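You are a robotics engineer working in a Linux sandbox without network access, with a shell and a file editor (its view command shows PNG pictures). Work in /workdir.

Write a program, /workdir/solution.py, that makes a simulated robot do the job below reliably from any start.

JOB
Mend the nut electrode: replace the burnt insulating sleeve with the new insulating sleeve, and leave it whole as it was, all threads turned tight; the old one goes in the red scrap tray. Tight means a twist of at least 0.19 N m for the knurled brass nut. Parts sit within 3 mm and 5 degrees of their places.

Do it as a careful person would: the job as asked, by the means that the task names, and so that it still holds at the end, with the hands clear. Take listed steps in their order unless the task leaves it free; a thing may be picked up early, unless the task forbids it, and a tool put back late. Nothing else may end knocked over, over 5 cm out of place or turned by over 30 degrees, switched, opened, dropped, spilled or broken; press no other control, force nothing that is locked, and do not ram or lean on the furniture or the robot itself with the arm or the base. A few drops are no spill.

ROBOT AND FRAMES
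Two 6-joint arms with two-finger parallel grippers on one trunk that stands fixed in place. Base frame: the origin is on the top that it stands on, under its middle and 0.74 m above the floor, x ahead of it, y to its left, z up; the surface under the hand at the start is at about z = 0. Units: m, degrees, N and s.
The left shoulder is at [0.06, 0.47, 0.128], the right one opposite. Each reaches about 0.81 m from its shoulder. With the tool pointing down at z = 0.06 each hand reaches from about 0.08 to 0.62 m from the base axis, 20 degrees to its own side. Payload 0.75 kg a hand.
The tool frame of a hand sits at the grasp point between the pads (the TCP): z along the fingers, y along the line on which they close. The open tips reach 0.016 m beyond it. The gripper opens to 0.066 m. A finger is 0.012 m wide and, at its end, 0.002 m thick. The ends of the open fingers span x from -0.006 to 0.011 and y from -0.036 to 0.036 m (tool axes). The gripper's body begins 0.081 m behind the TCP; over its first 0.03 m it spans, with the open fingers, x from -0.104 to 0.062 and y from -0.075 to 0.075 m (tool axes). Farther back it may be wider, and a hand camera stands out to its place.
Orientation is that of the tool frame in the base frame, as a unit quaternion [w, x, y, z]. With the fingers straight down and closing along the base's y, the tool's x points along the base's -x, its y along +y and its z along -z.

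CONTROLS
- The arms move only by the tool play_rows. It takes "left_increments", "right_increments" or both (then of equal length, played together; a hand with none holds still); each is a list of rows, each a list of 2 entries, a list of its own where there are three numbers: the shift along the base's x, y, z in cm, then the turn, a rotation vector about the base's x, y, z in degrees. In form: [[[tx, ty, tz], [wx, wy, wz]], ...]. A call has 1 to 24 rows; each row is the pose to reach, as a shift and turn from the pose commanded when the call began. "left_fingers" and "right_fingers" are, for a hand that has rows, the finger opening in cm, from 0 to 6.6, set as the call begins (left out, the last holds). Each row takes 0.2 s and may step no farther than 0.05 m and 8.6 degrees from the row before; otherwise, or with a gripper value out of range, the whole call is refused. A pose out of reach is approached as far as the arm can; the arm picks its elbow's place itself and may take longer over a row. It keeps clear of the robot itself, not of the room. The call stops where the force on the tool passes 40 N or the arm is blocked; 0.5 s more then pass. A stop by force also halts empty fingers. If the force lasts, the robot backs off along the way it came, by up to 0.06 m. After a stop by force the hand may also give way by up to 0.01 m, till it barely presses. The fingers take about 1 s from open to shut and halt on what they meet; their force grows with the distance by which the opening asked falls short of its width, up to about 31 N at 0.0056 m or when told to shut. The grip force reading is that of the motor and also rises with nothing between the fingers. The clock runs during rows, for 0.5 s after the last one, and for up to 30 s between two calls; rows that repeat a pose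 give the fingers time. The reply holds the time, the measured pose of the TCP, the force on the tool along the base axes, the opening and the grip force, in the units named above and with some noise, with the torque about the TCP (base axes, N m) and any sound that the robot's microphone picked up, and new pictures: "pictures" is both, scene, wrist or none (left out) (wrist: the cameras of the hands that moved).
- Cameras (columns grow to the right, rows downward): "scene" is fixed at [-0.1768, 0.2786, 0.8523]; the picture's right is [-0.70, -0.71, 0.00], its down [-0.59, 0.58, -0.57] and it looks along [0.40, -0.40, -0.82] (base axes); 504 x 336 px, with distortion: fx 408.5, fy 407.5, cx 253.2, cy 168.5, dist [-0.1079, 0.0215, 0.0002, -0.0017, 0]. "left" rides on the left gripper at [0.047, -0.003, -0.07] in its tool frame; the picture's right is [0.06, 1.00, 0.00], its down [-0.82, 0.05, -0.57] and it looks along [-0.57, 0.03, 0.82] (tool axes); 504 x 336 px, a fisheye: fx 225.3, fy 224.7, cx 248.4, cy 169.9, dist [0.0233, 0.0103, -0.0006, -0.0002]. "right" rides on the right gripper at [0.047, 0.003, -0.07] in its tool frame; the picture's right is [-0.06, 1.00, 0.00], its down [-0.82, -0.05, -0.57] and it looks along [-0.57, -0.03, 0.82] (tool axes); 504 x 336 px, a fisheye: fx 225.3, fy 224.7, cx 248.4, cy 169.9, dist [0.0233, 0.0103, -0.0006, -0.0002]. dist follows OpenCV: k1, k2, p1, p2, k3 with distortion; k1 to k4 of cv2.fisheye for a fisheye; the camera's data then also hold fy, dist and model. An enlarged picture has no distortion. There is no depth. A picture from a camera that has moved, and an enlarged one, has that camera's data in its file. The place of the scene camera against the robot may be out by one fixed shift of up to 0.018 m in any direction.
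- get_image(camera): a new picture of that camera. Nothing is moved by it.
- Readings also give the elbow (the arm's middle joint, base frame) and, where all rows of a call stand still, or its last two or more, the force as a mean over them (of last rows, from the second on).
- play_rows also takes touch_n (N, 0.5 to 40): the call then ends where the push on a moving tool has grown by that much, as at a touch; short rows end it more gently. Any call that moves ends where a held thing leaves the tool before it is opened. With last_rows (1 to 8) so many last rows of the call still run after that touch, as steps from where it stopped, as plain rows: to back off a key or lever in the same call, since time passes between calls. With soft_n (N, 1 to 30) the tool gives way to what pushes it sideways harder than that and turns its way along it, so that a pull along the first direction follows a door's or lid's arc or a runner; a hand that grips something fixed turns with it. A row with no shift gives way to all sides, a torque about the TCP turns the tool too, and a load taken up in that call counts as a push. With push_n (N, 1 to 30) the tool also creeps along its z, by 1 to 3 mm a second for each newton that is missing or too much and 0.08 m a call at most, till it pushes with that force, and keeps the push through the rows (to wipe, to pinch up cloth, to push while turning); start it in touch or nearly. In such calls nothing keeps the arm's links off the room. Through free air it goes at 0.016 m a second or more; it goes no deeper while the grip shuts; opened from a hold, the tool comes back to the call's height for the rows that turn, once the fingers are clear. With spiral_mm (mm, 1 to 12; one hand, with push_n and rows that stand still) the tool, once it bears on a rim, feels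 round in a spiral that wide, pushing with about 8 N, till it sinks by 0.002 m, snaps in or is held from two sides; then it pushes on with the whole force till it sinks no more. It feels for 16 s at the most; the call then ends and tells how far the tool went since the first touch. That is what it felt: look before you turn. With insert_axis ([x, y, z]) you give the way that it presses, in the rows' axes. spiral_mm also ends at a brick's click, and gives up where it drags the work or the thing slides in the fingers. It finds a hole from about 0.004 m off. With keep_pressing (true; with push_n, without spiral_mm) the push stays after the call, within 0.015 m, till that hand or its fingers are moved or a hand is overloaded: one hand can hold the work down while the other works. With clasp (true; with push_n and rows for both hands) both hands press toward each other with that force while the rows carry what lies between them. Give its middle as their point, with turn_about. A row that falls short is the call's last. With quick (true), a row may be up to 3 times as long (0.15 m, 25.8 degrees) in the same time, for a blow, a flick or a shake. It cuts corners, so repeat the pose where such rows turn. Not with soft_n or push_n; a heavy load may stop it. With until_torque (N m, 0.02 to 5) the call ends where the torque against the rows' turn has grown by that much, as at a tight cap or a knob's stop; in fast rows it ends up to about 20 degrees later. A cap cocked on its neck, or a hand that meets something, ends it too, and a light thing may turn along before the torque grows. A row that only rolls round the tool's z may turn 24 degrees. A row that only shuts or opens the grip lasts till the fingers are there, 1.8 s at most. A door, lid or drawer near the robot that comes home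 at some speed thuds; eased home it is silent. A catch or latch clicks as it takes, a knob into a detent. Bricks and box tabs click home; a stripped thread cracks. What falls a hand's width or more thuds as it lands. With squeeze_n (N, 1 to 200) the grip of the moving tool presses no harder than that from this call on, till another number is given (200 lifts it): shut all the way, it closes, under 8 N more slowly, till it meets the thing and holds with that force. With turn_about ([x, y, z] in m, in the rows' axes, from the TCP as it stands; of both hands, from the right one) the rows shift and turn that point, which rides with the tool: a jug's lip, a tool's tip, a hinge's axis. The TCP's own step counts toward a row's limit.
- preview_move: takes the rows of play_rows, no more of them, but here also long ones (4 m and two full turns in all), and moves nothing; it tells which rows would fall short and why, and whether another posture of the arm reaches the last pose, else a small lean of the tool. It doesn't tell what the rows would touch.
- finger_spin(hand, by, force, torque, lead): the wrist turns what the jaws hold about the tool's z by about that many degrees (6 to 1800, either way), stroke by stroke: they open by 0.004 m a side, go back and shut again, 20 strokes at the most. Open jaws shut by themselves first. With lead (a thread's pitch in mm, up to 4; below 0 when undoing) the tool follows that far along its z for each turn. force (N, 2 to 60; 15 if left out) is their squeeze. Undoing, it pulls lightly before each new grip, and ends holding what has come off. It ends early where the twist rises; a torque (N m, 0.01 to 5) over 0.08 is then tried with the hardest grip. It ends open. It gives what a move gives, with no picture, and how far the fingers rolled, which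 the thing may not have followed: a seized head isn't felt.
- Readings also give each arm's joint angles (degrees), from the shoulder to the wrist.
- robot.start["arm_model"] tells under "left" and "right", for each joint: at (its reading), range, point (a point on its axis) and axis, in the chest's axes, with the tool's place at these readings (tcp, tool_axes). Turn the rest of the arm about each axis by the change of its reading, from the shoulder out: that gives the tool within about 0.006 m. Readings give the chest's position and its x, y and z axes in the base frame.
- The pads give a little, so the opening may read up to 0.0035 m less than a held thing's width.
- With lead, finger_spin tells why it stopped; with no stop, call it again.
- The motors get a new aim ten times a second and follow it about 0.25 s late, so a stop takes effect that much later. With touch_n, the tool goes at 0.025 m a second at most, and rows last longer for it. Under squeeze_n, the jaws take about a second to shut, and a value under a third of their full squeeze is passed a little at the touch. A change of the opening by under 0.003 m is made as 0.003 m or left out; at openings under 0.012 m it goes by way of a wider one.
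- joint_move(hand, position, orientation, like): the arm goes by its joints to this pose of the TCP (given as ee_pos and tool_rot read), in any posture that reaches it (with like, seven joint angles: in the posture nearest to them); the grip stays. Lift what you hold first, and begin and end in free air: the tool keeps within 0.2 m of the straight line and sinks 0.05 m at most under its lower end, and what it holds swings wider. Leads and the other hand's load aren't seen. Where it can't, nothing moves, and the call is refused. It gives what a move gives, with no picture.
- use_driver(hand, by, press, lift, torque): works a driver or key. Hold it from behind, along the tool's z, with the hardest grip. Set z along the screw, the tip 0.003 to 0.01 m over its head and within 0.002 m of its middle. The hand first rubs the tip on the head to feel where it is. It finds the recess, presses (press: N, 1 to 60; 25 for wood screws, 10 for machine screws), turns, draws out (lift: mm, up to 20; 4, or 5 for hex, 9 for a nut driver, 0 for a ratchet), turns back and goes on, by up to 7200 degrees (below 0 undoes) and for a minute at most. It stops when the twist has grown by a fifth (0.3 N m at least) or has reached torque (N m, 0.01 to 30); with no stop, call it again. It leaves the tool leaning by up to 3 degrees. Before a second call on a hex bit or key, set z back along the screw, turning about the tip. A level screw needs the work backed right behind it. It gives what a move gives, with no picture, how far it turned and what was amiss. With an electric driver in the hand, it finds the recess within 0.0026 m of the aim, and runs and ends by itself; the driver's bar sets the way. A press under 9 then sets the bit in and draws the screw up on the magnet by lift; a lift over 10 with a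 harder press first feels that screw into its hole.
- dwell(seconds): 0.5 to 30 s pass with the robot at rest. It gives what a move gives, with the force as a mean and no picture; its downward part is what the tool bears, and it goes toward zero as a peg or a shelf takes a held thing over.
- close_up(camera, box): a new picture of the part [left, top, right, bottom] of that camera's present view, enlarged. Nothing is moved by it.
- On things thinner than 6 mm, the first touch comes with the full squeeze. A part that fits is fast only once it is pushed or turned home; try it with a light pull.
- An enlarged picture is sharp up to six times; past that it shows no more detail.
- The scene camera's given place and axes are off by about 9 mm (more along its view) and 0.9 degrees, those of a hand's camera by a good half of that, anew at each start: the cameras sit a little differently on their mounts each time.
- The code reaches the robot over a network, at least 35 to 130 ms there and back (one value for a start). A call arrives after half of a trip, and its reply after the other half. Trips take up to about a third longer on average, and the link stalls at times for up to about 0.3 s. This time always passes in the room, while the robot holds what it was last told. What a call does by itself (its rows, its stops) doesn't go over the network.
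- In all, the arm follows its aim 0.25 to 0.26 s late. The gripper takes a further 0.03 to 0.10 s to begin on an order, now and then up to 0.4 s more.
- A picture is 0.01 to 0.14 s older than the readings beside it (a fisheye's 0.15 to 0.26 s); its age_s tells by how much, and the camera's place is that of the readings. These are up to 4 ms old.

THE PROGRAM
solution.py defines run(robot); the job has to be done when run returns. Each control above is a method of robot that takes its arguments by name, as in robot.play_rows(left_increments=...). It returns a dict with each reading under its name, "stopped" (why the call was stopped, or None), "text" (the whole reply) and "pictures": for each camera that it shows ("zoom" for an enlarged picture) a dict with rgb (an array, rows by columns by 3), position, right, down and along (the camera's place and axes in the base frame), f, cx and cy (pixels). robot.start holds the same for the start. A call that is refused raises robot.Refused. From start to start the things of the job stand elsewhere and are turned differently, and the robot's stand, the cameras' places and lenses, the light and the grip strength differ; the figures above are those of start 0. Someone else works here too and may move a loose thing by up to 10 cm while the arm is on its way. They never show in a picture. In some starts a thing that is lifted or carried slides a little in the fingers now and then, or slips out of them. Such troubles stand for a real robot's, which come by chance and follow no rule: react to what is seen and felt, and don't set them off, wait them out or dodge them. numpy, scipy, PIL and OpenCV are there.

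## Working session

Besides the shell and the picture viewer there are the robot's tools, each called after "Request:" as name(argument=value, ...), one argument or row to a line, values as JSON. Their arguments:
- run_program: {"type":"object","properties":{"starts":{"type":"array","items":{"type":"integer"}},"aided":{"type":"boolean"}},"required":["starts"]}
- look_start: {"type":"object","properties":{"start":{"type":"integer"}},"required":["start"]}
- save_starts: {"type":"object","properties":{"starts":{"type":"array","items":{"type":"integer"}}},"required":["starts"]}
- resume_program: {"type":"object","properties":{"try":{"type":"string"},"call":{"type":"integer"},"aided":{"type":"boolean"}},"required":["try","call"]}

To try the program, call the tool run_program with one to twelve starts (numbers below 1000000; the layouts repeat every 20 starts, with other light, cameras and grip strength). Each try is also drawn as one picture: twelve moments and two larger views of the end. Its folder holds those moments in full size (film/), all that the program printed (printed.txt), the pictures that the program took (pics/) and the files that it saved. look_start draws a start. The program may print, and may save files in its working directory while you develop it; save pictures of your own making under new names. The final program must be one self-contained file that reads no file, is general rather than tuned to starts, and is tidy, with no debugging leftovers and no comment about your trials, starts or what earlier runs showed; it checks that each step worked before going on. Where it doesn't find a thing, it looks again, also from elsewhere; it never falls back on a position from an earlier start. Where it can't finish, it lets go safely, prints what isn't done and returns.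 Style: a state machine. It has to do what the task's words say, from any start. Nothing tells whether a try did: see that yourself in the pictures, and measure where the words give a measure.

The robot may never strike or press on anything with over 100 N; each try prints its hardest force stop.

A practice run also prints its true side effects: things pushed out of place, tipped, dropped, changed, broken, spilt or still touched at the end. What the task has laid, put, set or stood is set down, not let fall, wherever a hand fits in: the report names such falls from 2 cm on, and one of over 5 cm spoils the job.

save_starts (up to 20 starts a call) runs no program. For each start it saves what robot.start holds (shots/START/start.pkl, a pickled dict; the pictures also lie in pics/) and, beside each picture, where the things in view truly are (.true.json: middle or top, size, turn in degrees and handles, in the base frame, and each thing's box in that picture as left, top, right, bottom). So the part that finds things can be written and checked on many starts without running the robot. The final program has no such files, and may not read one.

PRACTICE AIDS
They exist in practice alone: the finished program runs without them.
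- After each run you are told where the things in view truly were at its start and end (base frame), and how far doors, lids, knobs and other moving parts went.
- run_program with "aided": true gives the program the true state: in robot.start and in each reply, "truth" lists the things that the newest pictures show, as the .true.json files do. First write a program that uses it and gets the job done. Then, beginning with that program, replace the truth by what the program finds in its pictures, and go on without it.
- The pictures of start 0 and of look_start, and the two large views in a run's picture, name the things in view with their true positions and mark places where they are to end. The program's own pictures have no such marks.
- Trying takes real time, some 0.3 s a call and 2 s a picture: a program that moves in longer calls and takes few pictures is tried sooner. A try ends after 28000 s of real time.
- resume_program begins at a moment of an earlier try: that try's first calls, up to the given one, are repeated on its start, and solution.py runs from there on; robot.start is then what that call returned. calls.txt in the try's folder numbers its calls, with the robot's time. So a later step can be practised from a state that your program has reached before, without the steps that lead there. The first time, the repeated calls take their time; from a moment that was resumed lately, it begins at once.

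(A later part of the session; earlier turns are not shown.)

```bash
cd /workdir && cat src/50_bench.py src/55_eye.py
```

```text
# ---------------------------------------------------------------- what is where

CELL = 5 * MM
TABLE_CORNER = np.array([-0.1, -0.6])
TABLE_CELLS = np.dstack(np.mgrid[:160, :240, :1][..., 0]) * CELL + np.r_[TABLE_CORNER, 0]
TRUNK = [(0, 0, 0.055, 0.06), (0, 0, 0.03, 1.0)]


class Bench:
    """What is known of the things on the table, and of the room between them."""

    def __init__(self):
        self.calibration = Calibration()
        self.old = Thing("burnt sleeve", "black", OLD_SLEEVE, (0, 90), seat=50, pinch=30, width=17)
        self.new = Thing("new sleeve", "orange", NEW_SLEEVE, (0, 90), seat=50, pinch=30, width=17)
        self.pin = Thing("guide pin", "black", PIN, (0, 90), seat=68, pinch=40, width=7.5)
        self.head = Thing("copper head", "copper", HEAD, (0, 90, 180), seat=70, pinch=21, width=26)
        self.nut = Thing("brass nut", "brass", NUT, (0, 90, 180), seat=60, pinch=10, width=43, knurl=0.4)
        self.ring = Thing("spatter ring", "white", RING, seat=80, pinch=9, width=50.5)
        self.holder = Thing("pin holder", "grey", HOLDER)
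        self.tray = Thing("scrap tray", "red", TRAY)
        self.mended = [self.new, self.pin, self.head, self.nut, self.ring]
        self.stack = [self.old] + self.mended[1:]
        self.things = [self.tray, self.holder, self.old] + self.mended
        self.bare = np.zeros(TABLE_CELLS.shape[:2], bool)
        self.room = np.zeros(self.bare.shape)

    # ---- the things

    def axis(self, height=0.0):
        return self.calibration.electrode[:3, 3] + UP * height

    def top(self):
        return max([BODY_TOP] + [part.seat + part.height for part in self.stack])

    def rest(self, part):
        """Where a part's foot comes to rest when it is put on the electrode."""
        return self.axis(part.seat + THREAD_LENGTH * (part is self.nut))

    def goes_on_top(self, part):
        return part in self.mended[len(self.stack):][:1] or (part is self.old and not self.stack)

    def put_on(self, part):
        part.pose = None
        self.stack.append(part)

    def forget(self, thing):
        thing.pose = None
        if thing in self.stack:
            self.stack.remove(thing)

    def pose_of(self, thing):
        return frame(self.axis(thing.seat)) if thing in self.stack else thing.pose

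    def placed(self, but=None):
        """The things whose places are known, each with its pose."""
        poses = [(thing, self.pose_of(thing)) for thing in self.things if thing is not but]
        return [(thing, pose) for thing, pose in poses if pose is not None]

    def floor(self, place):
        """The height of what is under a place: the base plate, the tray's floor or the table."""
        for pose, size in ((self.calibration.electrode, PLATE), (self.tray.pose, TRAY_INSIDE)):
            if pose is not None and (np.abs(carry(inverse(pose), place)) < size)[:2].all():
                return size[2]
        return 0.0

    def scrapped(self):
        pose = self.old.pose
        return pose is not None and self.floor(carry(pose, self.old.middle)) == TRAY_INSIDE[2]

    # ---- the room between them

    def posts(self, but=None):
        """Upright cylinders (x, y, radius, top) that hold all known obstacles."""
        posts = TRUNK + [(*self.axis()[:2], 0.02, BODY_TOP)]
        for y in (-0.028, 0.028):
            posts.append((*carry(self.calibration.electrode, (0, y, 0))[:2], 0.055, 0.015))
        for thing, pose in self.placed(but):
            points, middle = carry(pose, thing.outline()), carry(pose, thing.middle)
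            posts.append((*middle[:2], flat_distance(points, middle).max(), points[:, 2].max()))
        return np.array(posts)

    def note_table(self, scan):
        self.bare |= scan.shows("table", TABLE_CELLS.reshape(-1, 3)).reshape(self.bare.shape)
        self.chart()

    def chart(self):
        """Find each cell's distance from the large areas that are neither bare nor known."""
        unknown = ~self.bare
        for x, y, radius, _ in self.posts():
            unknown &= flat_distance(TABLE_CELLS, (x, y, 0)) > radius
        disc = cv2.getStructuringElement(cv2.MORPH_ELLIPSE, (13, 13))
        unknown = cv2.morphologyEx(unknown.astype(np.uint8), cv2.MORPH_OPEN, disc)
        outside, inside = (cv2.distanceTransform(m, cv2.DIST_L2, 5) for m in (1 - unknown, unknown))
        self.room = np.clip(outside - inside, -30, 60) * CELL

    def room_at(self, points):
        cells = np.clip((points[..., :2] - TABLE_CORNER) / CELL + 0.5, 0, np.array(self.room.shape) - 1)
        return self.room[tuple(cells.astype(int).T)]

    def gaps(self, points, posts):
        """The points' least distance from each post, from the table, and from the unknown areas.
        What stands on those is taken to lean back like the leaflet."""
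        beside = flat_distance(points[:, None, :2], posts[:, :2]) - posts[:, 2]
        above = points[:, 2:] - posts[:, 3]
        outside = np.hypot(np.maximum(beside, 0), np.maximum(above, 0))
        apart = outside + np.minimum(np.maximum(beside, above), 0)
        unknown = 0.9 * (self.room_at(points) + 0.5 * points[:, 2])
        return np.r_[apart.min(0), points[:, 2].min(), unknown.min()]

    def free_spot(self, arm, extra):
        """A bare spot in easy reach, near the electrode, with room for the hand and some extra."""
        cells = TABLE_CELLS[cv2.erode(self.bare.astype(np.uint8), square(13)) > 0]
        if not len(cells):
            raise Trouble("no bare table is known")
        posts = self.posts()
        beside = flat_distance(cells[:, None, :2], posts[:, :2]) - posts[:, 2]
        wanted = np.interp(posts[:, 3], [0.015, 0.04, 0.065, 0.09], [0.045, 0.065, 0.07, 0.11])
        reach = arm.reach(cells)
        lacks = np.c_[extra + wanted - beside, extra + 0.09 - self.room_at(cells), 0.04 - cells[:, 0],
                      0.25 - reach, reach - 0.49]
        return cells[np.argmin(flat_distance(cells, self.axis()) + 10 * np.maximum(lacks, 0).sum(1))]


# ---------------------------------------------------------------- looking

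PADS = np.array([3.5, 0, 11.4]) * MM
TIPS = np.array([0, 0, 16.4]) * MM
FAIR_FIT, GOOD_FIT, CLEAN_FIT = 0.45, 0.58, 0.8


class Eye(Arm):
    """An arm that looks at the things on the bench, and at its load, with its hand camera."""

    def __init__(self, robot, side, bench):
        super().__init__(robot, side, bench.calibration)
        self.bench = bench
        self.load, self.hold = None, None
        self.tint = None

    def zoom(self, points, margin=6):
        """An enlarged picture from the hand camera that holds these points."""
        pixels = self.lens.project(carry(inverse(self.camera), points))
        low = np.clip(pixels.min(0) - margin, 0, self.lens.size - 40)
        high = np.clip(pixels.max(0) + margin, low + 40, self.lens.size)
        reply = self.robot.close_up(camera=self.side, box=[int(v) for v in np.r_[low, high]])
        return View(reply["pictures"]["zoom"])

    def scan(self):
        view = View(self.robot.get_image(camera=self.side)["pictures"][self.side])
        scan = Scan(view, self.camera, self.tint)
        self.tint = scan.tint
        return scan

    def solids(self, but=()):
        """The fingers, the load, the electrode's base and the things on the bench, in the camera frame."""
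        back, tool = inverse(self.camera), inverse(self.mount)
        solids = [(finger_shapes(self.opening), tool), (BASE, back @ self.calibration.electrode)]
        solids += [(thing.shapes, back @ pose) for thing, pose in self.bench.placed(self.bench.tray)]
        if self.load:
            solids.append((self.load.shapes, tool @ self.hold))
        return [(shapes, pose) for shapes, pose in solids if shapes not in but]

    def in_sight(self, points):
        """Which points are in the picture, with nothing known before them."""
        points = carry(inverse(self.camera), points)
        return self.lens.inside(self.lens.project(points)) & ~hidden_by(self.solids(), points)

    # ---- calibrating

    def measure_fingers(self):
        """Calibrate the camera's mount on the fingers."""
        tips = [(x, side * (self.opening / 2 + 0.012), z)
                for x, z in ((0.01, 0.018), (-0.01, -0.005)) for side in (1, -1)]
        view, guess = self.zoom(carry(self.tool, tips), 14), inverse(self.mount)
        fit = best_of(fit_model(view, finger_shapes(self.opening), guess, spread(8 * MM, 0.5 * DEG),
                                search=0.014, start=shifted(guess, unit(guess[:3, 3]) * depth * MM))
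                      for depth in range(-24, 25, 4))
        if fit.support > CLEAN_FIT:
            self.calibration.update(lambda: inverse(self.mount), fit)
        return fit.support > CLEAN_FIT

    def measure_base(self, guess, search, tilts):
        """Calibrate the arm on the electrode's base. False if it does not show there."""
        corners = [(x * MM, y * MM, 0.01) for x, y in rectangle(47, 62)]
        outline = np.vstack([corners, drum(0.02 + search, 0.05, 0.1)])
        view, guess = self.zoom(carry(guess, outline), 6 + search / MM), inverse(self.camera) @ guess
        stack = [(part.shapes, frame(UP * part.seat)) for part in self.bench.stack]
        others = self.solids([BASE] + [shapes for shapes, _ in stack])
        trust = spread(0.01 + search, 2 * DEG + np.ptp(tilts) * DEG)
        fit = best_of(fit_model(view, BASE, guess, trust, others, search, riders=stack,
                                start=guess @ frame(axes=turn([a * DEG, b * DEG, 0])))
                      for a in tilts for b in tilts)
        if fit.support > GOOD_FIT:
            self.calibration.loosen(self.slot)
            self.calibration.update(lambda: inverse(self.camera) @ self.calibration.electrode, fit)
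        return fit.support > GOOD_FIT

    def find_base(self):
        """Look for the electrode's blue base from where the hand is, and calibrate the arm on it."""
        blobs = [blob for blob in self.scan().blobs("blue") if 0.003 < blob.area(PLATE[2]) < 0.02]
        for blob in sorted(blobs, key=lambda blob: -blob.bordered)[:3]:
            middle, _, along = blob.rectangle(PLATE[2])
            guess = frame(middle, turn(UP * (along % np.pi - np.pi / 2)))
            self.calibration.suppose(guess)
            if self.measure_base(guess, 0.015, (-4, 0, 4)):
                return True
        return False

    def recalibrate(self, roughly=False):
        """Calibrate the arm anew on the electrode's base, from near by."""
        searches = [(0.003, (0,))] * (not roughly) + [(0.018, (-2, 0, 2))]
        if not any(self.measure_base(self.calibration.electrode, *search) for search in searches):
            raise Trouble("the electrode's base doesn't show")

    # ---- measuring

    def match(self, thing, guesses, search, tilt, depth, enough=FAIR_FIT):
        """A thing's pose, from a picture of the places where it may be; None if it isn't there."""
        outline = thing.outline(search + 0.012 * (thing.knurl > 0))
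        view = self.zoom(np.vstack([carry(guess, outline) for guess in guesses]))
        back, others = inverse(self.camera), self.solids([thing.shapes])
        trust = spread([search, search, depth], tilt, back[:3, :3])
        fit = best_of(fit_model(view, thing.shapes, back @ guess, trust, others, search, knurl=thing.knurl)
                      for guess in guesses)
        pose = self.camera @ fit.pose
        return frame(pose[:3, 3], swing(UP, pose[:3, 2])) if fit.support > enough else None

    def measure(self, thing, guess, search, tilt=0.4 * DEG, depth=1.5 * MM, enough=FAIR_FIT):
        """The same for one place."""
        guesses = [shifted(guess, UP * rise * depth) for rise in (-1.3, 0, 1.3)]
        return self.match(thing, guesses, search, tilt, depth, enough)

    def locate(self, thing, search):
        """Measure a thing where it is taken to be, and note and return its pose."""
        guess = self.bench.pose_of(thing)
        loosely = {} if upright(guess) else {"tilt": 8 * DEG, "depth": 3 * MM}
        seen = self.measure(thing, guess, search, **loosely)
        if seen is None:
            raise Missing(thing)
        pose = straightened(seen, guess[2, 3])
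        thing.pose = None if thing in self.bench.stack else pose
        return pose

    def measure_load(self):
        """See how the load sits in the fingers now; it may have slid down or swung between the pads."""
        pose, pads = self.tool @ self.hold, carry(self.tool, PADS)
        seen = self.measure(self.load, pose, 2 * MM, 1.5 * DEG, enough=GOOD_FIT)
        if seen is None:
            guesses = [shifted(swung(pose, pads, self.tool[:3, 1] * angle * DEG), -UP * drop * MM)
                       for angle in range(-24, 25, 8) for drop in range(-5, 21, 5)]
            seen = self.match(self.load, guesses, 4 * MM, 5 * DEG, 3 * MM)
        if seen is None:
            raise Trouble(f"the {self.load.name} doesn't show in the fingers")
        self.hold = inverse(self.tool) @ seen

    # ---- finding

    def strays(self, thing, scan):
        """The patches of a thing's colour and size that nothing known accounts for, likeliest first."""
        bench, height, ranked = self.bench, thing.height / 2, []
        size = 2 * thing.radius * np.hypot(1.5 * thing.radius, 0.6 * thing.height)
        for blob in scan.blobs(thing.colour):
            misfit, middle = abs(np.log(blob.area(height) / size)), blob.middle(height)
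            if (misfit < 1.3 and blob.bordered > 0.25 and bench.room_at(middle) > 0
                    and (thing.pose is None or flat_distance(middle, thing.pose[:3, 3]) < 0.14)
                    and self.in_sight(blob.points(bench.floor(middle) + MM)[::5]).mean() > 0.5):
                ranked.append((misfit - blob.bordered, blob))
        return [blob for _, blob in sorted(ranked, key=lambda entry: entry[0])[:3]]

    def find(self, thing, scan):
        """The pose of a thing that shows where it was not known to be, or None."""
        bench, holder = self.bench, self.bench.holder
        if thing is bench.tray:
            return self.find_tray(scan)
        if thing is bench.pin and holder.pose is not None:
            seat = shifted(holder.pose, UP * HOLDER_FLOOR)
            elsewhere = thing.pose is None or flat_distance(thing.pose[:3, 3], seat[:3, 3]) > 0.01
            if elsewhere and self.in_sight([carry(seat, UP * 0.045)])[0]:
                if self.measure(thing, seat, 8 * MM, enough=GOOD_FIT) is not None:
                    return seat
        for blob in self.strays(thing, scan):
            floor = bench.floor(blob.middle(thing.height / 2))
            guesses = [shifted(rest, blob.middle(floor + carry(rest, thing.middle)[2]) + UP * floor)
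                       for rest in thing.rests(thing.leans if thing.pose is None else thing.leans[:1])]
            tilt = 0.4 * DEG if len(guesses) == 1 else 4 * DEG
            seen = self.match(thing, guesses, 8 * MM, tilt, 3 * MM)
            if seen is not None:
                return straightened(seen, floor)
        return None

    def find_tray(self, scan):
        for blob in scan.blobs("red"):
            middle, sides, along = blob.rectangle(self.bench.tray.height / 2)
            steep = blob.rays[:, 2].max() < -0.5
            if 0.095 < sides[0] < 0.145 and 0.115 < sides[1] < 0.165 and blob.bordered > 0.4 and steep:
                return frame(middle, turn(UP * along))
        return None

    def find_on_electrode(self, part):
        """The pose of a part that has come to rest on the electrode, seated or cocked, or None."""
        heights = np.arange(part.seat, self.bench.top() + 0.005, 0.008)
        for tilts in (np.zeros((1, 3)), np.vstack([circle(12 * DEG, 6), circle(26 * DEG, 10)])):
            guesses = [frame(self.bench.axis(height), turn(tilt)) for height in heights for tilt in tilts]
            seen = self.match(part, guesses, 8 * MM, 8 * DEG, 5 * MM, GOOD_FIT)
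            if seen is not None:
                return seen
        return None

    def look_round(self):
        """Look for the loose things in a new picture. True if one of them shows in a new place."""
        bench, scan, news = self.bench, self.scan(), False
        if self.tool[2, 3] > 0.25:
            bench.note_table(scan)
        for thing in bench.things:
            pose = None if thing in bench.stack + [self.load] else self.find(thing, scan)
            if pose is not None:
                moved = np.inf if thing.pose is None else flat_distance(pose[:3, 3], thing.pose[:3, 3])
                news |= moved > max(0.02, thing.radius / 2)
                thing.pose = pose
                bench.chart()
        return news

    def glance(self):
        """Make sure that nothing has been moved, before the hand goes down among the things."""
        if self.look_round():
            raise Trouble("something has been moved")
```

```bash
cd /workdir && cat src/30_chain.py src/40_arm.py
```

```text
# ---------------------------------------------------------------- kinematics

def read_pose(reading, side):
    w, x, y, z = reading[side + "_tool_rot"]
    return frame(reading[side + "_ee_pos"], Rotation.from_quat([x, y, z, w]).as_matrix())


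class Chain:
    """The six moving joints of one arm, in radians."""

    def __init__(self, start, side):
        model = start["arm_model"][side]
        self.moving = [i for i, (low, high) in enumerate(model["range"]) if high > low]
        chest = frame(start["chest position"], np.array(start["chest axes"]).T)
        self.zero = np.array(model["at"])[self.moving] * DEG
        self.limits = np.array(model["range"])[self.moving] * DEG
        self.points = carry(chest, np.array(model["point"])[self.moving])
        self.axes = unit(np.array(model["axis"])[self.moving]) @ chest[:3, :3].T
        u, _, v = np.linalg.svd(np.array(model["tool_axes"]).T)
        self.tool = chest @ frame(model["tcp"], u @ v)
        self.shoulder = self.points[1]

    @property
    def handed(self):
        """1 if the last joint counts anticlockwise, seen from behind the tool; else -1."""
        return -np.sign(self.axes[5] @ self.tool[:3, 2])

    def forward(self, joints):
        """The tool's pose and its Jacobian."""
        rotations = Rotation.from_rotvec(self.axes * (joints - self.zero)[:, None]).as_matrix()
        pose, points, axes = np.eye(4), [], []
        for rotation, point, axis in zip(rotations, self.points, self.axes):
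            points.append(carry(pose, point))
            axes.append(pose[:3, :3] @ axis)
            pose = pose @ frame(point - rotation @ point, rotation)
        pose = pose @ self.tool
        return pose, np.c_[np.cross(axes, pose[:3, 3] - np.array(points)), axes].T

    def pose(self, joints):
        return self.forward(joints)[0]

    def solve(self, pose, joints):
        """The joints near the given ones that put the tool there, or None."""
        for _ in range(60):
            here, jacobian = self.forward(joints)
            error = step_between(here, pose)
            if np.abs(error).max() < 1e-6:
                return joints
            step = np.linalg.solve(jacobian.T @ jacobian + 1e-6 * np.eye(6), jacobian.T @ error)
            joints = joints + step / max(1.0, np.abs(step).max() / 0.4)
            joints[2] = max(joints[2], self.limits[2, 0])
        return None

    def best_joints(self, pose, joints):
        """The joints that agree best with a rounded pose reading and rounded joint readings."""
        weights = np.r_[[1 / (0.02 * MM)] * 3, [1 / (0.04 * DEG)] * 9]
        best = joints
        for _ in range(2):
            here, jacobian = self.forward(best)
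            best = best + np.linalg.lstsq(np.vstack([jacobian, np.eye(6)]) * weights[:, None],
                                          np.r_[step_between(here, pose), joints - best] * weights)[0]
        return best


# ---------------------------------------------------------------- arms

SIDES = ("left", "right")


class Trouble(Exception):
    """A step did not work."""


class Missing(Trouble):
    def __init__(self, thing):
        super().__init__(f"the {thing.name} isn't where it should be")
        self.thing = thing


def pointing_down(place, yaw):
    """The tool pose with the fingers down and the hand camera looking along this heading."""
    return frame(place, turn(UP * yaw) @ np.diag([-1.0, 1.0, -1.0]))


def heading(tool):
    return bearing(-tool[:3, 0])


class Calibration:
    """A Kalman filter for each arm's joint offsets and camera mount and the electrode's place."""

    def __init__(self):
        arm = np.r_[np.array([1, 0.7, 0.7, 3, 3, 3]) * DEG, np.array([4, 4, 7]) * MM, [0.45 * DEG] * 3]
        self.state = np.zeros(27)
        self.covariance = np.diag(np.r_[arm, arm, 0.03, 0.03, 20 * DEG] ** 2)

    @property
    def electrode(self):
        return frame(np.r_[self.state[24:26], 0], turn(UP * self.state[26]))

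    def suppose(self, electrode):
        """Take this for the electrode's pose, unless that has been measured already."""
        if self.covariance[26, 26] > (10 * DEG) ** 2:
            self.state[24:] = *electrode[:2, 3], bearing(electrode[:3, 0])

    def loosen(self, slot):
        """Allow for the change of an arm's offsets with posture and load."""
        self.covariance[slot:slot + 6, slot:slot + 6] += np.eye(6) * (0.02 * DEG) ** 2

    def linearise(self, predict):
        """The pose that predict() gives, and its Jacobian by the state."""
        pose, state, columns = predict(), self.state, []
        for nudge in np.eye(len(state)) * 1e-6:
            self.state = state + nudge
            columns.append(step_between(pose, predict()) / 1e-6)
        self.state = state
        return pose, np.array(columns).T

    def update(self, predict, fit):
        floor = np.linalg.inv(spread(0.1 * MM, 0.04 * DEG))
        noise = np.linalg.inv(fit.information / 9 + spread(0.1, 1)) + floor
        before = self.state
        for _ in range(3):
            pose, jacobian = self.linearise(predict)
            gain = self.covariance @ jacobian.T @ np.linalg.inv(
                jacobian @ self.covariance @ jacobian.T + noise)
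            self.state = before + gain @ (step_between(pose, fit.pose) + jacobian @ (self.state - before))
        self.covariance = self.covariance - gain @ jacobian @ self.covariance


class Arm:
    """One arm, moved in true coordinates, with its joints' friction allowed for."""

    def __init__(self, robot, side, calibration):
        self.robot, self.side, self.calibration = robot, side, calibration
        self.slot = 12 * SIDES.index(side)
        self.chain = Chain(robot.start, side)
        self.lens = View(robot.start["pictures"][side])
        self.given_mount = inverse(read_pose(robot.start, side)) @ self.lens.pose
        self.joints = self.chain.zero
        self.take(robot.start)
        self.aim, self.adrift = self.joints, True
        self.way = np.zeros(6)
        self.extra = np.zeros(6)

    def take(self, reply):
        near = np.array(reply[self.side + "_joint angles"])[self.chain.moving] * DEG
        self.joints = self.chain.best_joints(read_pose(reply, self.side), near)
        self.opening = reply[self.side + "_gripper_width"]
        self.push = reply[self.side + "_wrist_force"][2]
        self.twist = reply[self.side + "_torque"][2]

    @property
    def offsets(self):
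        return self.calibration.state[self.slot:self.slot + 6]

    @property
    def mount(self):
        error = self.calibration.state[self.slot + 6:self.slot + 12]
        return self.given_mount @ frame(error[:3], turn(error[3:]))

    @property
    def tool(self):
        return self.chain.pose(self.joints + self.offsets)

    @property
    def camera(self):
        return self.tool @ self.mount

    @property
    def rolled(self):
        return self.aim[5] * self.chain.handed

    def reach(self, places):
        return flat_distance(places, self.chain.shoulder)

    def outward(self, place):
        """The heading from the shoulder to a place, which leaves the wrist unturned there."""
        return bearing(place - self.chain.shoulder)

    def joints_for(self, pose):
        """The joint readings that truly put the tool there, or None if it is out of reach."""
        seed = self.chain.zero.copy()
        turned = self.outward(pose[:3, 3]) - self.outward(self.chain.tool[:3, 3])
        seed[0] += turned * self.chain.axes[0, 2]
        here, jacobian = self.chain.forward(seed)
        seed[5] += step_between(here, pose)[3:] @ jacobian[3:, 5]
        joints = self.chain.solve(pose, seed)
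        if joints is None:
            return None
        joints = (joints - self.offsets + np.pi) % (2 * np.pi) - np.pi
        low, high = self.chain.limits.T + np.array([[3, 3, 12, 3, 0, 3], [-3] * 6]) * DEG
        bent_wrist = joints[4] > 25 * DEG
        return joints if bent_wrist and (joints > low).all() and (joints < high).all() else None

    def play(self, aims, fingers=None, **options):
        """Command these joint aims, one to a row."""
        for first in range(0, len(aims), 24):
            part = aims[first:first + 24]
            origin = self.chain.pose(self.aim)
            steps = [step_between(origin, self.chain.pose(aim)) for aim in part]
            options[self.side + "_increments"] = [[(s[:3] * 100).tolist(), (s[3:] / DEG).tolist()]
                                                  for s in steps]
            if fingers is not None:
                options[self.side + "_fingers"] = fingers * 100
            reply = self.robot.play_rows(**options)
            self.take(reply)
            self.aim = part[-1]
            if reply["stopped"] or "out of reach" in reply["text"]:
                self.aim, self.adrift = self.joints, True
                raise Trouble(f"the {self.side} hand was stopped: {reply['stopped'] or 'out of reach'}")

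    def anchor(self):
        """Make the commanded pose a known one. In free air only."""
        pose = self.chain.pose(self.joints)
        x, y, z, w = Rotation.from_matrix(pose[:3, :3]).as_quat()
        self.aim, self.adrift = self.joints, False
        self.take(self.robot.joint_move(hand=self.side, position=pose[:3, 3].tolist(),
                                        orientation=[w, x, y, z]))

    def lag(self, joints, way):
        """How far each joint's aim has to lie beyond its place when it turns this way (+1 or -1)."""
        reach = np.linalg.norm((self.chain.pose(joints)[:3, 3] - self.chain.shoulder)[:2])
        sag = np.array([0, 0.33 - 3.0 * reach, -0.5, 0, 0, 0])
        friction = np.array([0.25, 0.18 + reach, 0.48, 0.08, 0.12, 0.3])
        return (sag + friction * way) * DEG

    def learn(self, share=1.0):
        """Note how far the joints rest from where the lag puts them. In free air only."""
        extra = np.clip(self.aim - self.joints - self.lag(self.joints, self.way), -1.5 * DEG, 1.5 * DEG)
        self.extra = self.extra + share * (extra - self.extra)

    def follow(self, path, **options):
        """Go through these joint readings, one to a row."""
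        held, aims = self.joints, []
        for joints in path:
            step = np.where(np.abs(joints - held) > 0.03 * DEG, joints - held, 0)
            way = np.where(step != 0, np.sign(step), self.way)
            self.extra = self.extra * np.where(way != self.way, [0.4, 0.4, 1, 0.4, 1, 0.4], 1)
            self.way, held = way, held + step
            aims.append(held + self.lag(held, way) + self.extra)
        self.play(aims + aims[-1:], **options)

    def sweep(self, joints, **options):
        """Turn all joints evenly to these readings, through free air."""
        start = self.joints
        poses = [self.chain.pose(q) for q in np.linspace(start, joints, 9)]
        steps = np.array([step_between(a, b) for a, b in zip(poses, poses[1:])])
        count = int(1 + 8 * np.linalg.norm(steps.reshape(-1, 2, 3) / [[0.025], [5.5 * DEG]], axis=2).max())
        shares = np.arange(1, count + 1) / count
        shares = shares - 0.3 * np.sin(2 * np.pi * shares) / (2 * np.pi)
        self.follow(start + np.outer(shares, joints - start), **options)
        self.learn()

    def move(self, goal, **options):
        joints = self.joints_for(goal)
        if joints is None:
            raise Trouble(f"the {self.side} hand can't reach {goal[:3, 3].round(3)}")
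        self.sweep(joints, **options)

    def step(self, goal, point, rise):
        """Rise or sink a little, and steer a point of the tool onto the upright line through its goal.
        The joints stick and jump, so small errors are left alone. Returns which joints moved."""
        tool, jacobian = self.chain.forward(self.joints + self.offsets)
        here, before = carry(tool, point), self.joints
        jacobian[:3] += np.cross(jacobian[3:].T, here - tool[:3, 3]).T
        axes = np.kron(np.eye(2), turn(-UP * self.outward(here)))
        error = axes @ np.r_[carry(goal, point) - here, step_between(tool, goal)[3:]]
        error *= np.abs(error) > np.r_[0.5 * MM, 0.5 * MM, 0, 0.8 * DEG, 0.8 * DEG, 2.5 * DEG]
        error = np.r_[0.8 * error[:2], rise, 0.6 * error[3:]]
        used = np.ones(6, bool)
        if not error[[1, 3]].any():
            used[[0, 3]], self.way[[0, 3]], self.extra[[0, 3]] = False, 0, 0
        weights = 1 / np.r_[0.2 * MM, 0.2 * MM, 0.5 * MM, 0.5 * DEG, 0.5 * DEG, 1.5 * DEG]
        worth_reversing = np.array([0.12, 0.3, 0.1, 0.05, 0, 1]) * DEG
        for _ in range(3):
            change = np.linalg.lstsq(axes @ jacobian * used * weights[:, None], error * weights)[0]
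            used &= (change * self.way > 0) | (np.abs(change) > worth_reversing)
        self.follow([self.joints + change * used])
        return (self.joints - before) * self.way > 0.05 * DEG

    def glide(self, goal, point, stride=4 * MM, force=5.0):
        """Go up or down to a tool pose in short steered steps. False if something is in the way."""
        target = carry(goal, point)
        sense = np.sign(target[2] - carry(self.tool, point)[2])
        pushes, short = [-2.0 * sense], 0.0
        for _ in range(60):
            height = carry(self.tool, point)[2]
            left = (target[2] - height) * sense
            if left < 0.8 * MM:
                return True
            wanted = min(left, stride) + short
            moved = self.step(goal, point, wanted * sense)
            made = (carry(self.tool, point)[2] - height) * sense
            resisted = (np.median(pushes[-3:]) - self.push) * sense
            if resisted > force and made < 0.7 * wanted or wanted - made > 8 * MM:
                return False
            if resisted < 0.5 * force:
                self.learn(np.where(moved, 0.4, 1.0))
                pushes.append(self.push)
                short = 0.0
            else:
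                short = np.clip(wanted - made, 0.0, 3 * MM)
        return False

    def settle(self, goal, point, within=0.7 * MM):
        """Steer a point of the tool to its goal nearby, in free air."""
        for _ in range(5):
            miss = carry(goal, point) - carry(self.tool, point)
            rise = miss[2] * (abs(miss[2]) > 2 * MM)
            if np.linalg.norm(miss[:2]) < within and not rise:
                return
            self.learn(np.where(self.step(goal, point, rise), 0.4, 1.0))

    def wiggle(self, radius):
        """Swing the wrist round in a spiral, so that what it presses on a rim finds the hole."""
        shares = np.arange(1, 21) / 20
        swings = np.zeros((20, 6))
        swings[:, 3:5] = [radius * share * level(6 * np.pi * share)[:2] for share in shares]
        self.play(list(self.aim + swings) + [self.aim] * 2)

    def roll(self, angle, **options):
        """Turn the last joint alone, anticlockwise from above, so that the tool keeps its axis."""
        count = int(1 + abs(angle) / (21 * DEG))
        steps = np.arange(1, count + 1)[:, None] / count * np.r_[np.zeros(5), angle * self.chain.handed]
        self.way[5] = np.sign(steps[-1, 5])
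        self.play(list(self.aim + steps) + [self.aim + steps[-1]], **options)

    def grip(self, opening, **options):
        self.play([self.aim] * 2, opening, **options)
```

```bash
cd /workdir && cat src/60_hand.py
```

```text
# ---------------------------------------------------------------- handling

WIDEST = 0.066
FULL_SQUEEZE = 200
MARGIN = 22 * MM
OVER_ALL = 0.07
TWISTS = np.arange(-105, 106, 15) * DEG
STEEPEST = 45 * DEG
LOOKOUT_HEIGHT = 0.32
LOOKOUTS = [(0.33, 65, 0), (0.33, 42, 85), (0.33, 35, 0), (0.31, 85, -40), (0.41, 62, -70), (0.41, 62, 70),
            (0.36, 15, 0)]


def pinching(place, yaw, slant):
    """The tool pose with the pads at a place and the fingers slanted toward the camera's heading."""
    return pointing_down(place, yaw) @ frame(axes=turn([0, -slant, 0])) @ frame(-PADS)


def tips_at(tool, height):
    return shifted(tool, UP * (height - carry(tool, TIPS)[2]))


class Hand(Eye):
    """An arm that gets about the bench and handles the things on it."""

    def play(self, aims, fingers=None, **options):
        super().play(aims, fingers, **options)
        if self.load and not self.holds(self.load):
            raise Trouble(f"the {self.load.name} has slipped from the fingers")

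    def holds(self, part):
        return abs(self.opening - part.width) < 3.5 * MM

    # ---- getting about

    def lookout(self, reach, inward, twist=0):
        """A pose high over the table, so many degrees round from straight ahead toward the middle."""
        angle = -np.sign(self.chain.shoulder[1]) * DEG
        place = self.chain.shoulder + reach * level(inward * angle)
        return pointing_down(np.r_[place[:2], LOOKOUT_HEIGHT], (inward + twist) * angle)

    @property
    def nearest_lookout(self):
        return self.lookout(0.33, abs(self.outward(self.tool[:3, 3])) / DEG)

    def retire(self):
        self.travel(self.nearest_lookout)
        self.move(self.lookout(*LOOKOUTS[-1]))

    def gaps(self, tool, opening, posts):
        """The room round the hand and its load, and lastly the room under the gripper's body."""
        points = hand_points(opening)
        body = carry(tool, points[points[:, 2] < -0.055])
        if self.load:
            points = np.vstack([points, carry(self.hold, self.load.outline())])
        return np.r_[self.bench.gaps(carry(tool, points), posts), body[:, 2].min()]

    def drawn_in(self, pose):
        """The pose, nearer to the shoulder."""
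        place = pose[:3, 3]
        return shifted(pose, level(self.outward(place)) * min(0.3 - self.reach(place), 0))

    def routes(self, goal):
        """Ways to a pose as lists of poses: higher and higher, and then drawn in as well."""
        ends = self.tool, goal
        for detour in (False, True):
            for height in np.arange(min(pose[2, 3] for pose in ends), LOOKOUT_HEIGHT + 0.02, 0.015):
                up, over = (shifted(pose, UP * max(height - pose[2, 3], 0)) for pose in ends)
                route = [up] + [self.drawn_in(up), self.drawn_in(over)] * detour + [over]
                yield [pose for pose, last in zip(route, [ends[0]] + route)
                       if min(np.abs(pose - other).max() for other in (last, goal)) > 4 * MM] + [goal]

    def travel(self, goal, **options):
        """Go to a pose by the first way that keeps clear of everything, or else by the clearest."""
        opening, posts, ways = max(self.opening, options.get("fingers", 0)), self.bench.posts(), []
        wanted = np.minimum(np.min([self.gaps(end, opening, posts) for end in (self.tool, goal)], 0), MARGIN)
        for route in self.routes(goal):
            stops = [self.joints_for(pose) for pose in route]
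            if any(stop is None for stop in stops):
                continue
            path = np.vstack([np.linspace(a, b, 14) for a, b in zip([self.joints] + stops, stops)])
            gaps = np.min([self.gaps(self.chain.pose(q + self.offsets), opening, posts) for q in path], 0)
            ways.append((np.maximum(wanted - gaps, 0).sum(), stops))
            if ways[-1][0] < 3 * MM:
                break
        if not ways:
            raise Trouble(f"the {self.side} hand can't reach {goal[:3, 3].round(3)}")
        for stop in min(ways, key=lambda way: way[0] + MM * len(way[1]))[1]:
            self.sweep(stop, **options)

    def rise(self, height):
        self.move(shifted(self.tool, UP * height))

    def best_pose(self, choices, opening, but=None):
        """Of some (tool pose, drawback) choices, the pose in reach that leaves the hand most room."""
        posts, costs = self.bench.posts(but), []
        for tool, drawback in choices:
            if all(self.joints_for(shifted(tool, UP * rise)) is not None for rise in (0, 0.06)):
                lacks = np.maximum(30 * MM - self.gaps(tool, opening, posts), 0)
                costs.append(((lacks ** 2).sum() + drawback ** 2, tool))
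        if not costs:
            raise Trouble(f"the {self.side} hand can't reach {choices[0][0][:3, 3].round(3)}")
        return min(costs, key=lambda entry: entry[0])[1]

    # ---- taking

    def grasps(self, part, pose, goal):
        """The (tool pose, drawback) choices for taking a part that is to go to a goal. Far out the
        fingers slant outward, and they slant with a part that leans, so that it can be stood up."""
        pinch, slant = carry(pose, UP * part.pinch), min(lean(pose), STEEPEST)
        around = [(self.outward(pinch) + twist, 6 * MM * abs(twist)) for twist in TWISTS]
        if upright(pose):
            far = max(self.reach(place) + 0.4 * (place[2] + part.pinch) for place in (pose[:3, 3], goal))
            slant = np.interp(far, [0.56, 0.6], [0, 10 * DEG])
            return [(pinching(pinch, yaw, slant), drawback) for yaw, drawback in around]
        if lean(pose) > 165 * DEG:
            ways = [(yaw, slant, drawback) for yaw, drawback in around]
        else:
            ways = [(bearing(-side * pose[:3, 2]), side * slant, 0) for side in (1, -1)]
        ways += [(yaw, 0, drawback + 26 * MM * slant / STEEPEST) for yaw, _, drawback in ways]
        return [(pinching(pinch, yaw, slant), drawback) for yaw, slant, drawback in ways]

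    def reach_for(self, part, goal):
        """Bring the open fingers round a part, going by a close look at it. Returns its pose."""
        bench, pose = self.bench, self.bench.pose_of(part)
        opening = min(part.width + 0.024, WIDEST)
        grasp = self.best_pose(self.grasps(part, pose, goal), opening, part)
        if part not in bench.stack:
            self.travel(tips_at(grasp, max(OVER_ALL, part.span(pose)[1] + MARGIN)), fingers=opening)
            self.glance()
        for _ in range(3):
            self.travel(tips_at(grasp, part.span(pose)[1] + 0.014), fingers=opening)
            if part in bench.stack:
                self.recalibrate()
            pose = self.locate(part, 2 * MM if part in bench.stack else 20 * MM)
            grasp = min((tool for tool, _ in self.grasps(part, pose, goal)),
                        key=lambda tool: np.linalg.norm(step_between(self.tool, tool)[3:]))
            if flat_distance(self.tool[:3, 3], grasp[:3, 3]) < 5 * MM:
                break
        self.glide(grasp, PADS)
        if self.tool[2, 3] - grasp[2, 3] > 4 * MM:
            raise Trouble(f"the fingers met something on the way down to the {part.name}")
        return pose

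    def shut_on(self, part, pose):
        self.grip(0.0, squeeze_n=FULL_SQUEEZE)
        if not self.holds(part):
            raise Trouble(f"the fingers shut to {self.opening / MM:.0f} mm, not on the {part.name}")
        self.load, self.hold = part, inverse(self.tool) @ pose
        self.hold[1, 3] = 0.0

    def draw_out(self, place, height):
        """Draw the load up a shaft at a place till its foot is seen to be that high."""
        for _ in range(4):
            if self.foot[2] < height and not self.slide_to(np.r_[place[:2], height + 2 * MM], force=7.0):
                raise Trouble(f"the {self.load.name} sticks")
            self.measure_load()
            if self.foot[2] > height - 2 * MM:
                return
        raise Trouble(f"the {self.load.name} keeps sliding in the fingers")

    # ---- putting

    @property
    def askew(self):
        """How far the load's top leans from the line of the fingers toward the camera."""
        return np.arctan2(self.hold[0, 2], -self.hold[2, 2])

    @property
    def quarter_turns(self):
        """How the load can be put down as it is held: 0 is upright, 1 or -1 lying, 2 or -2 upturned."""
        return np.sign(self.askew) * ((abs(self.askew) + 35 * DEG) // (90 * DEG))

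    @property
    def foot(self):
        """The place under the load's foot, at the height of its lowest point."""
        pose = self.tool @ self.hold
        return np.r_[pose[:2, 3], self.load.span(pose)[0]]

    def placing(self, place, yaw):
        """The tool pose that has the load at rest with its foot at a place."""
        tool, angle = pointing_down((0, 0, 0), yaw), self.quarter_turns * np.pi / 2
        axis = carry(tool, [np.sin(angle), 0, -np.cos(angle)])
        tool = frame(axes=swing((tool @ self.hold)[:3, 2], axis) @ tool[:3, :3])
        pose = tool @ self.hold
        return shifted(tool, place - np.r_[pose[:2, 3], self.load.span(pose)[0]])

    def hover(self, place, height):
        """Bring the load that high over a place, with the hand turned so as to fit down there.
        What can't stand yet is laid crosswise, where slanted fingers can take it best."""
        twists = TWISTS[np.abs(TWISTS) > 70 * DEG] if self.quarter_turns else TWISTS
        choices = [(self.placing(place, self.outward(place) + twist), 6 * MM * twist) for twist in twists]
        self.travel(shifted(self.best_pose(choices, self.opening + 0.016), UP * (height - place[2])))

    def slide_to(self, place, **options):
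        """Bring the load's foot straight up or down to a place. False if something is in the way."""
        return self.glide(self.placing(place, heading(self.tool)), self.hold[:3, 3], **options)

    def lower_to(self, place, within):
        """Lower the load till it bears on something. True if that is at the height of this place."""
        if self.slide_to(place - UP * 12 * MM):
            raise Trouble(f"the {self.load.name} finds nothing to bear on")
        if self.foot[2] - place[2] > within:
            self.measure_load()
        return self.foot[2] - place[2] < within

    def set_down(self, place):
        if not self.lower_to(place, 6 * MM):
            raise Trouble(f"the {self.load.name} met something on the way down")

    def press_home(self, seat):
        """Lower the load onto its seat, wiggling it in where it catches."""
        for radius in np.array([0, 0.8, 1.2, 1.6, 2.0]) * DEG:
            if radius:
                self.wiggle(radius)
            if self.lower_to(seat, 3.5 * MM):
                return
        raise Trouble(f"the {self.load.name} doesn't go home")

    def let_go(self):
        """Stop pressing and open the fingers a little."""
        self.load = None
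        self.follow([self.joints])
        self.grip(min(self.opening + 0.016, WIDEST), squeeze_n=FULL_SQUEEZE)

    def back_off(self, height):
        """Take the open fingers up till they are clear of that height."""
        self.move(tips_at(self.tool, height + 0.018))
```

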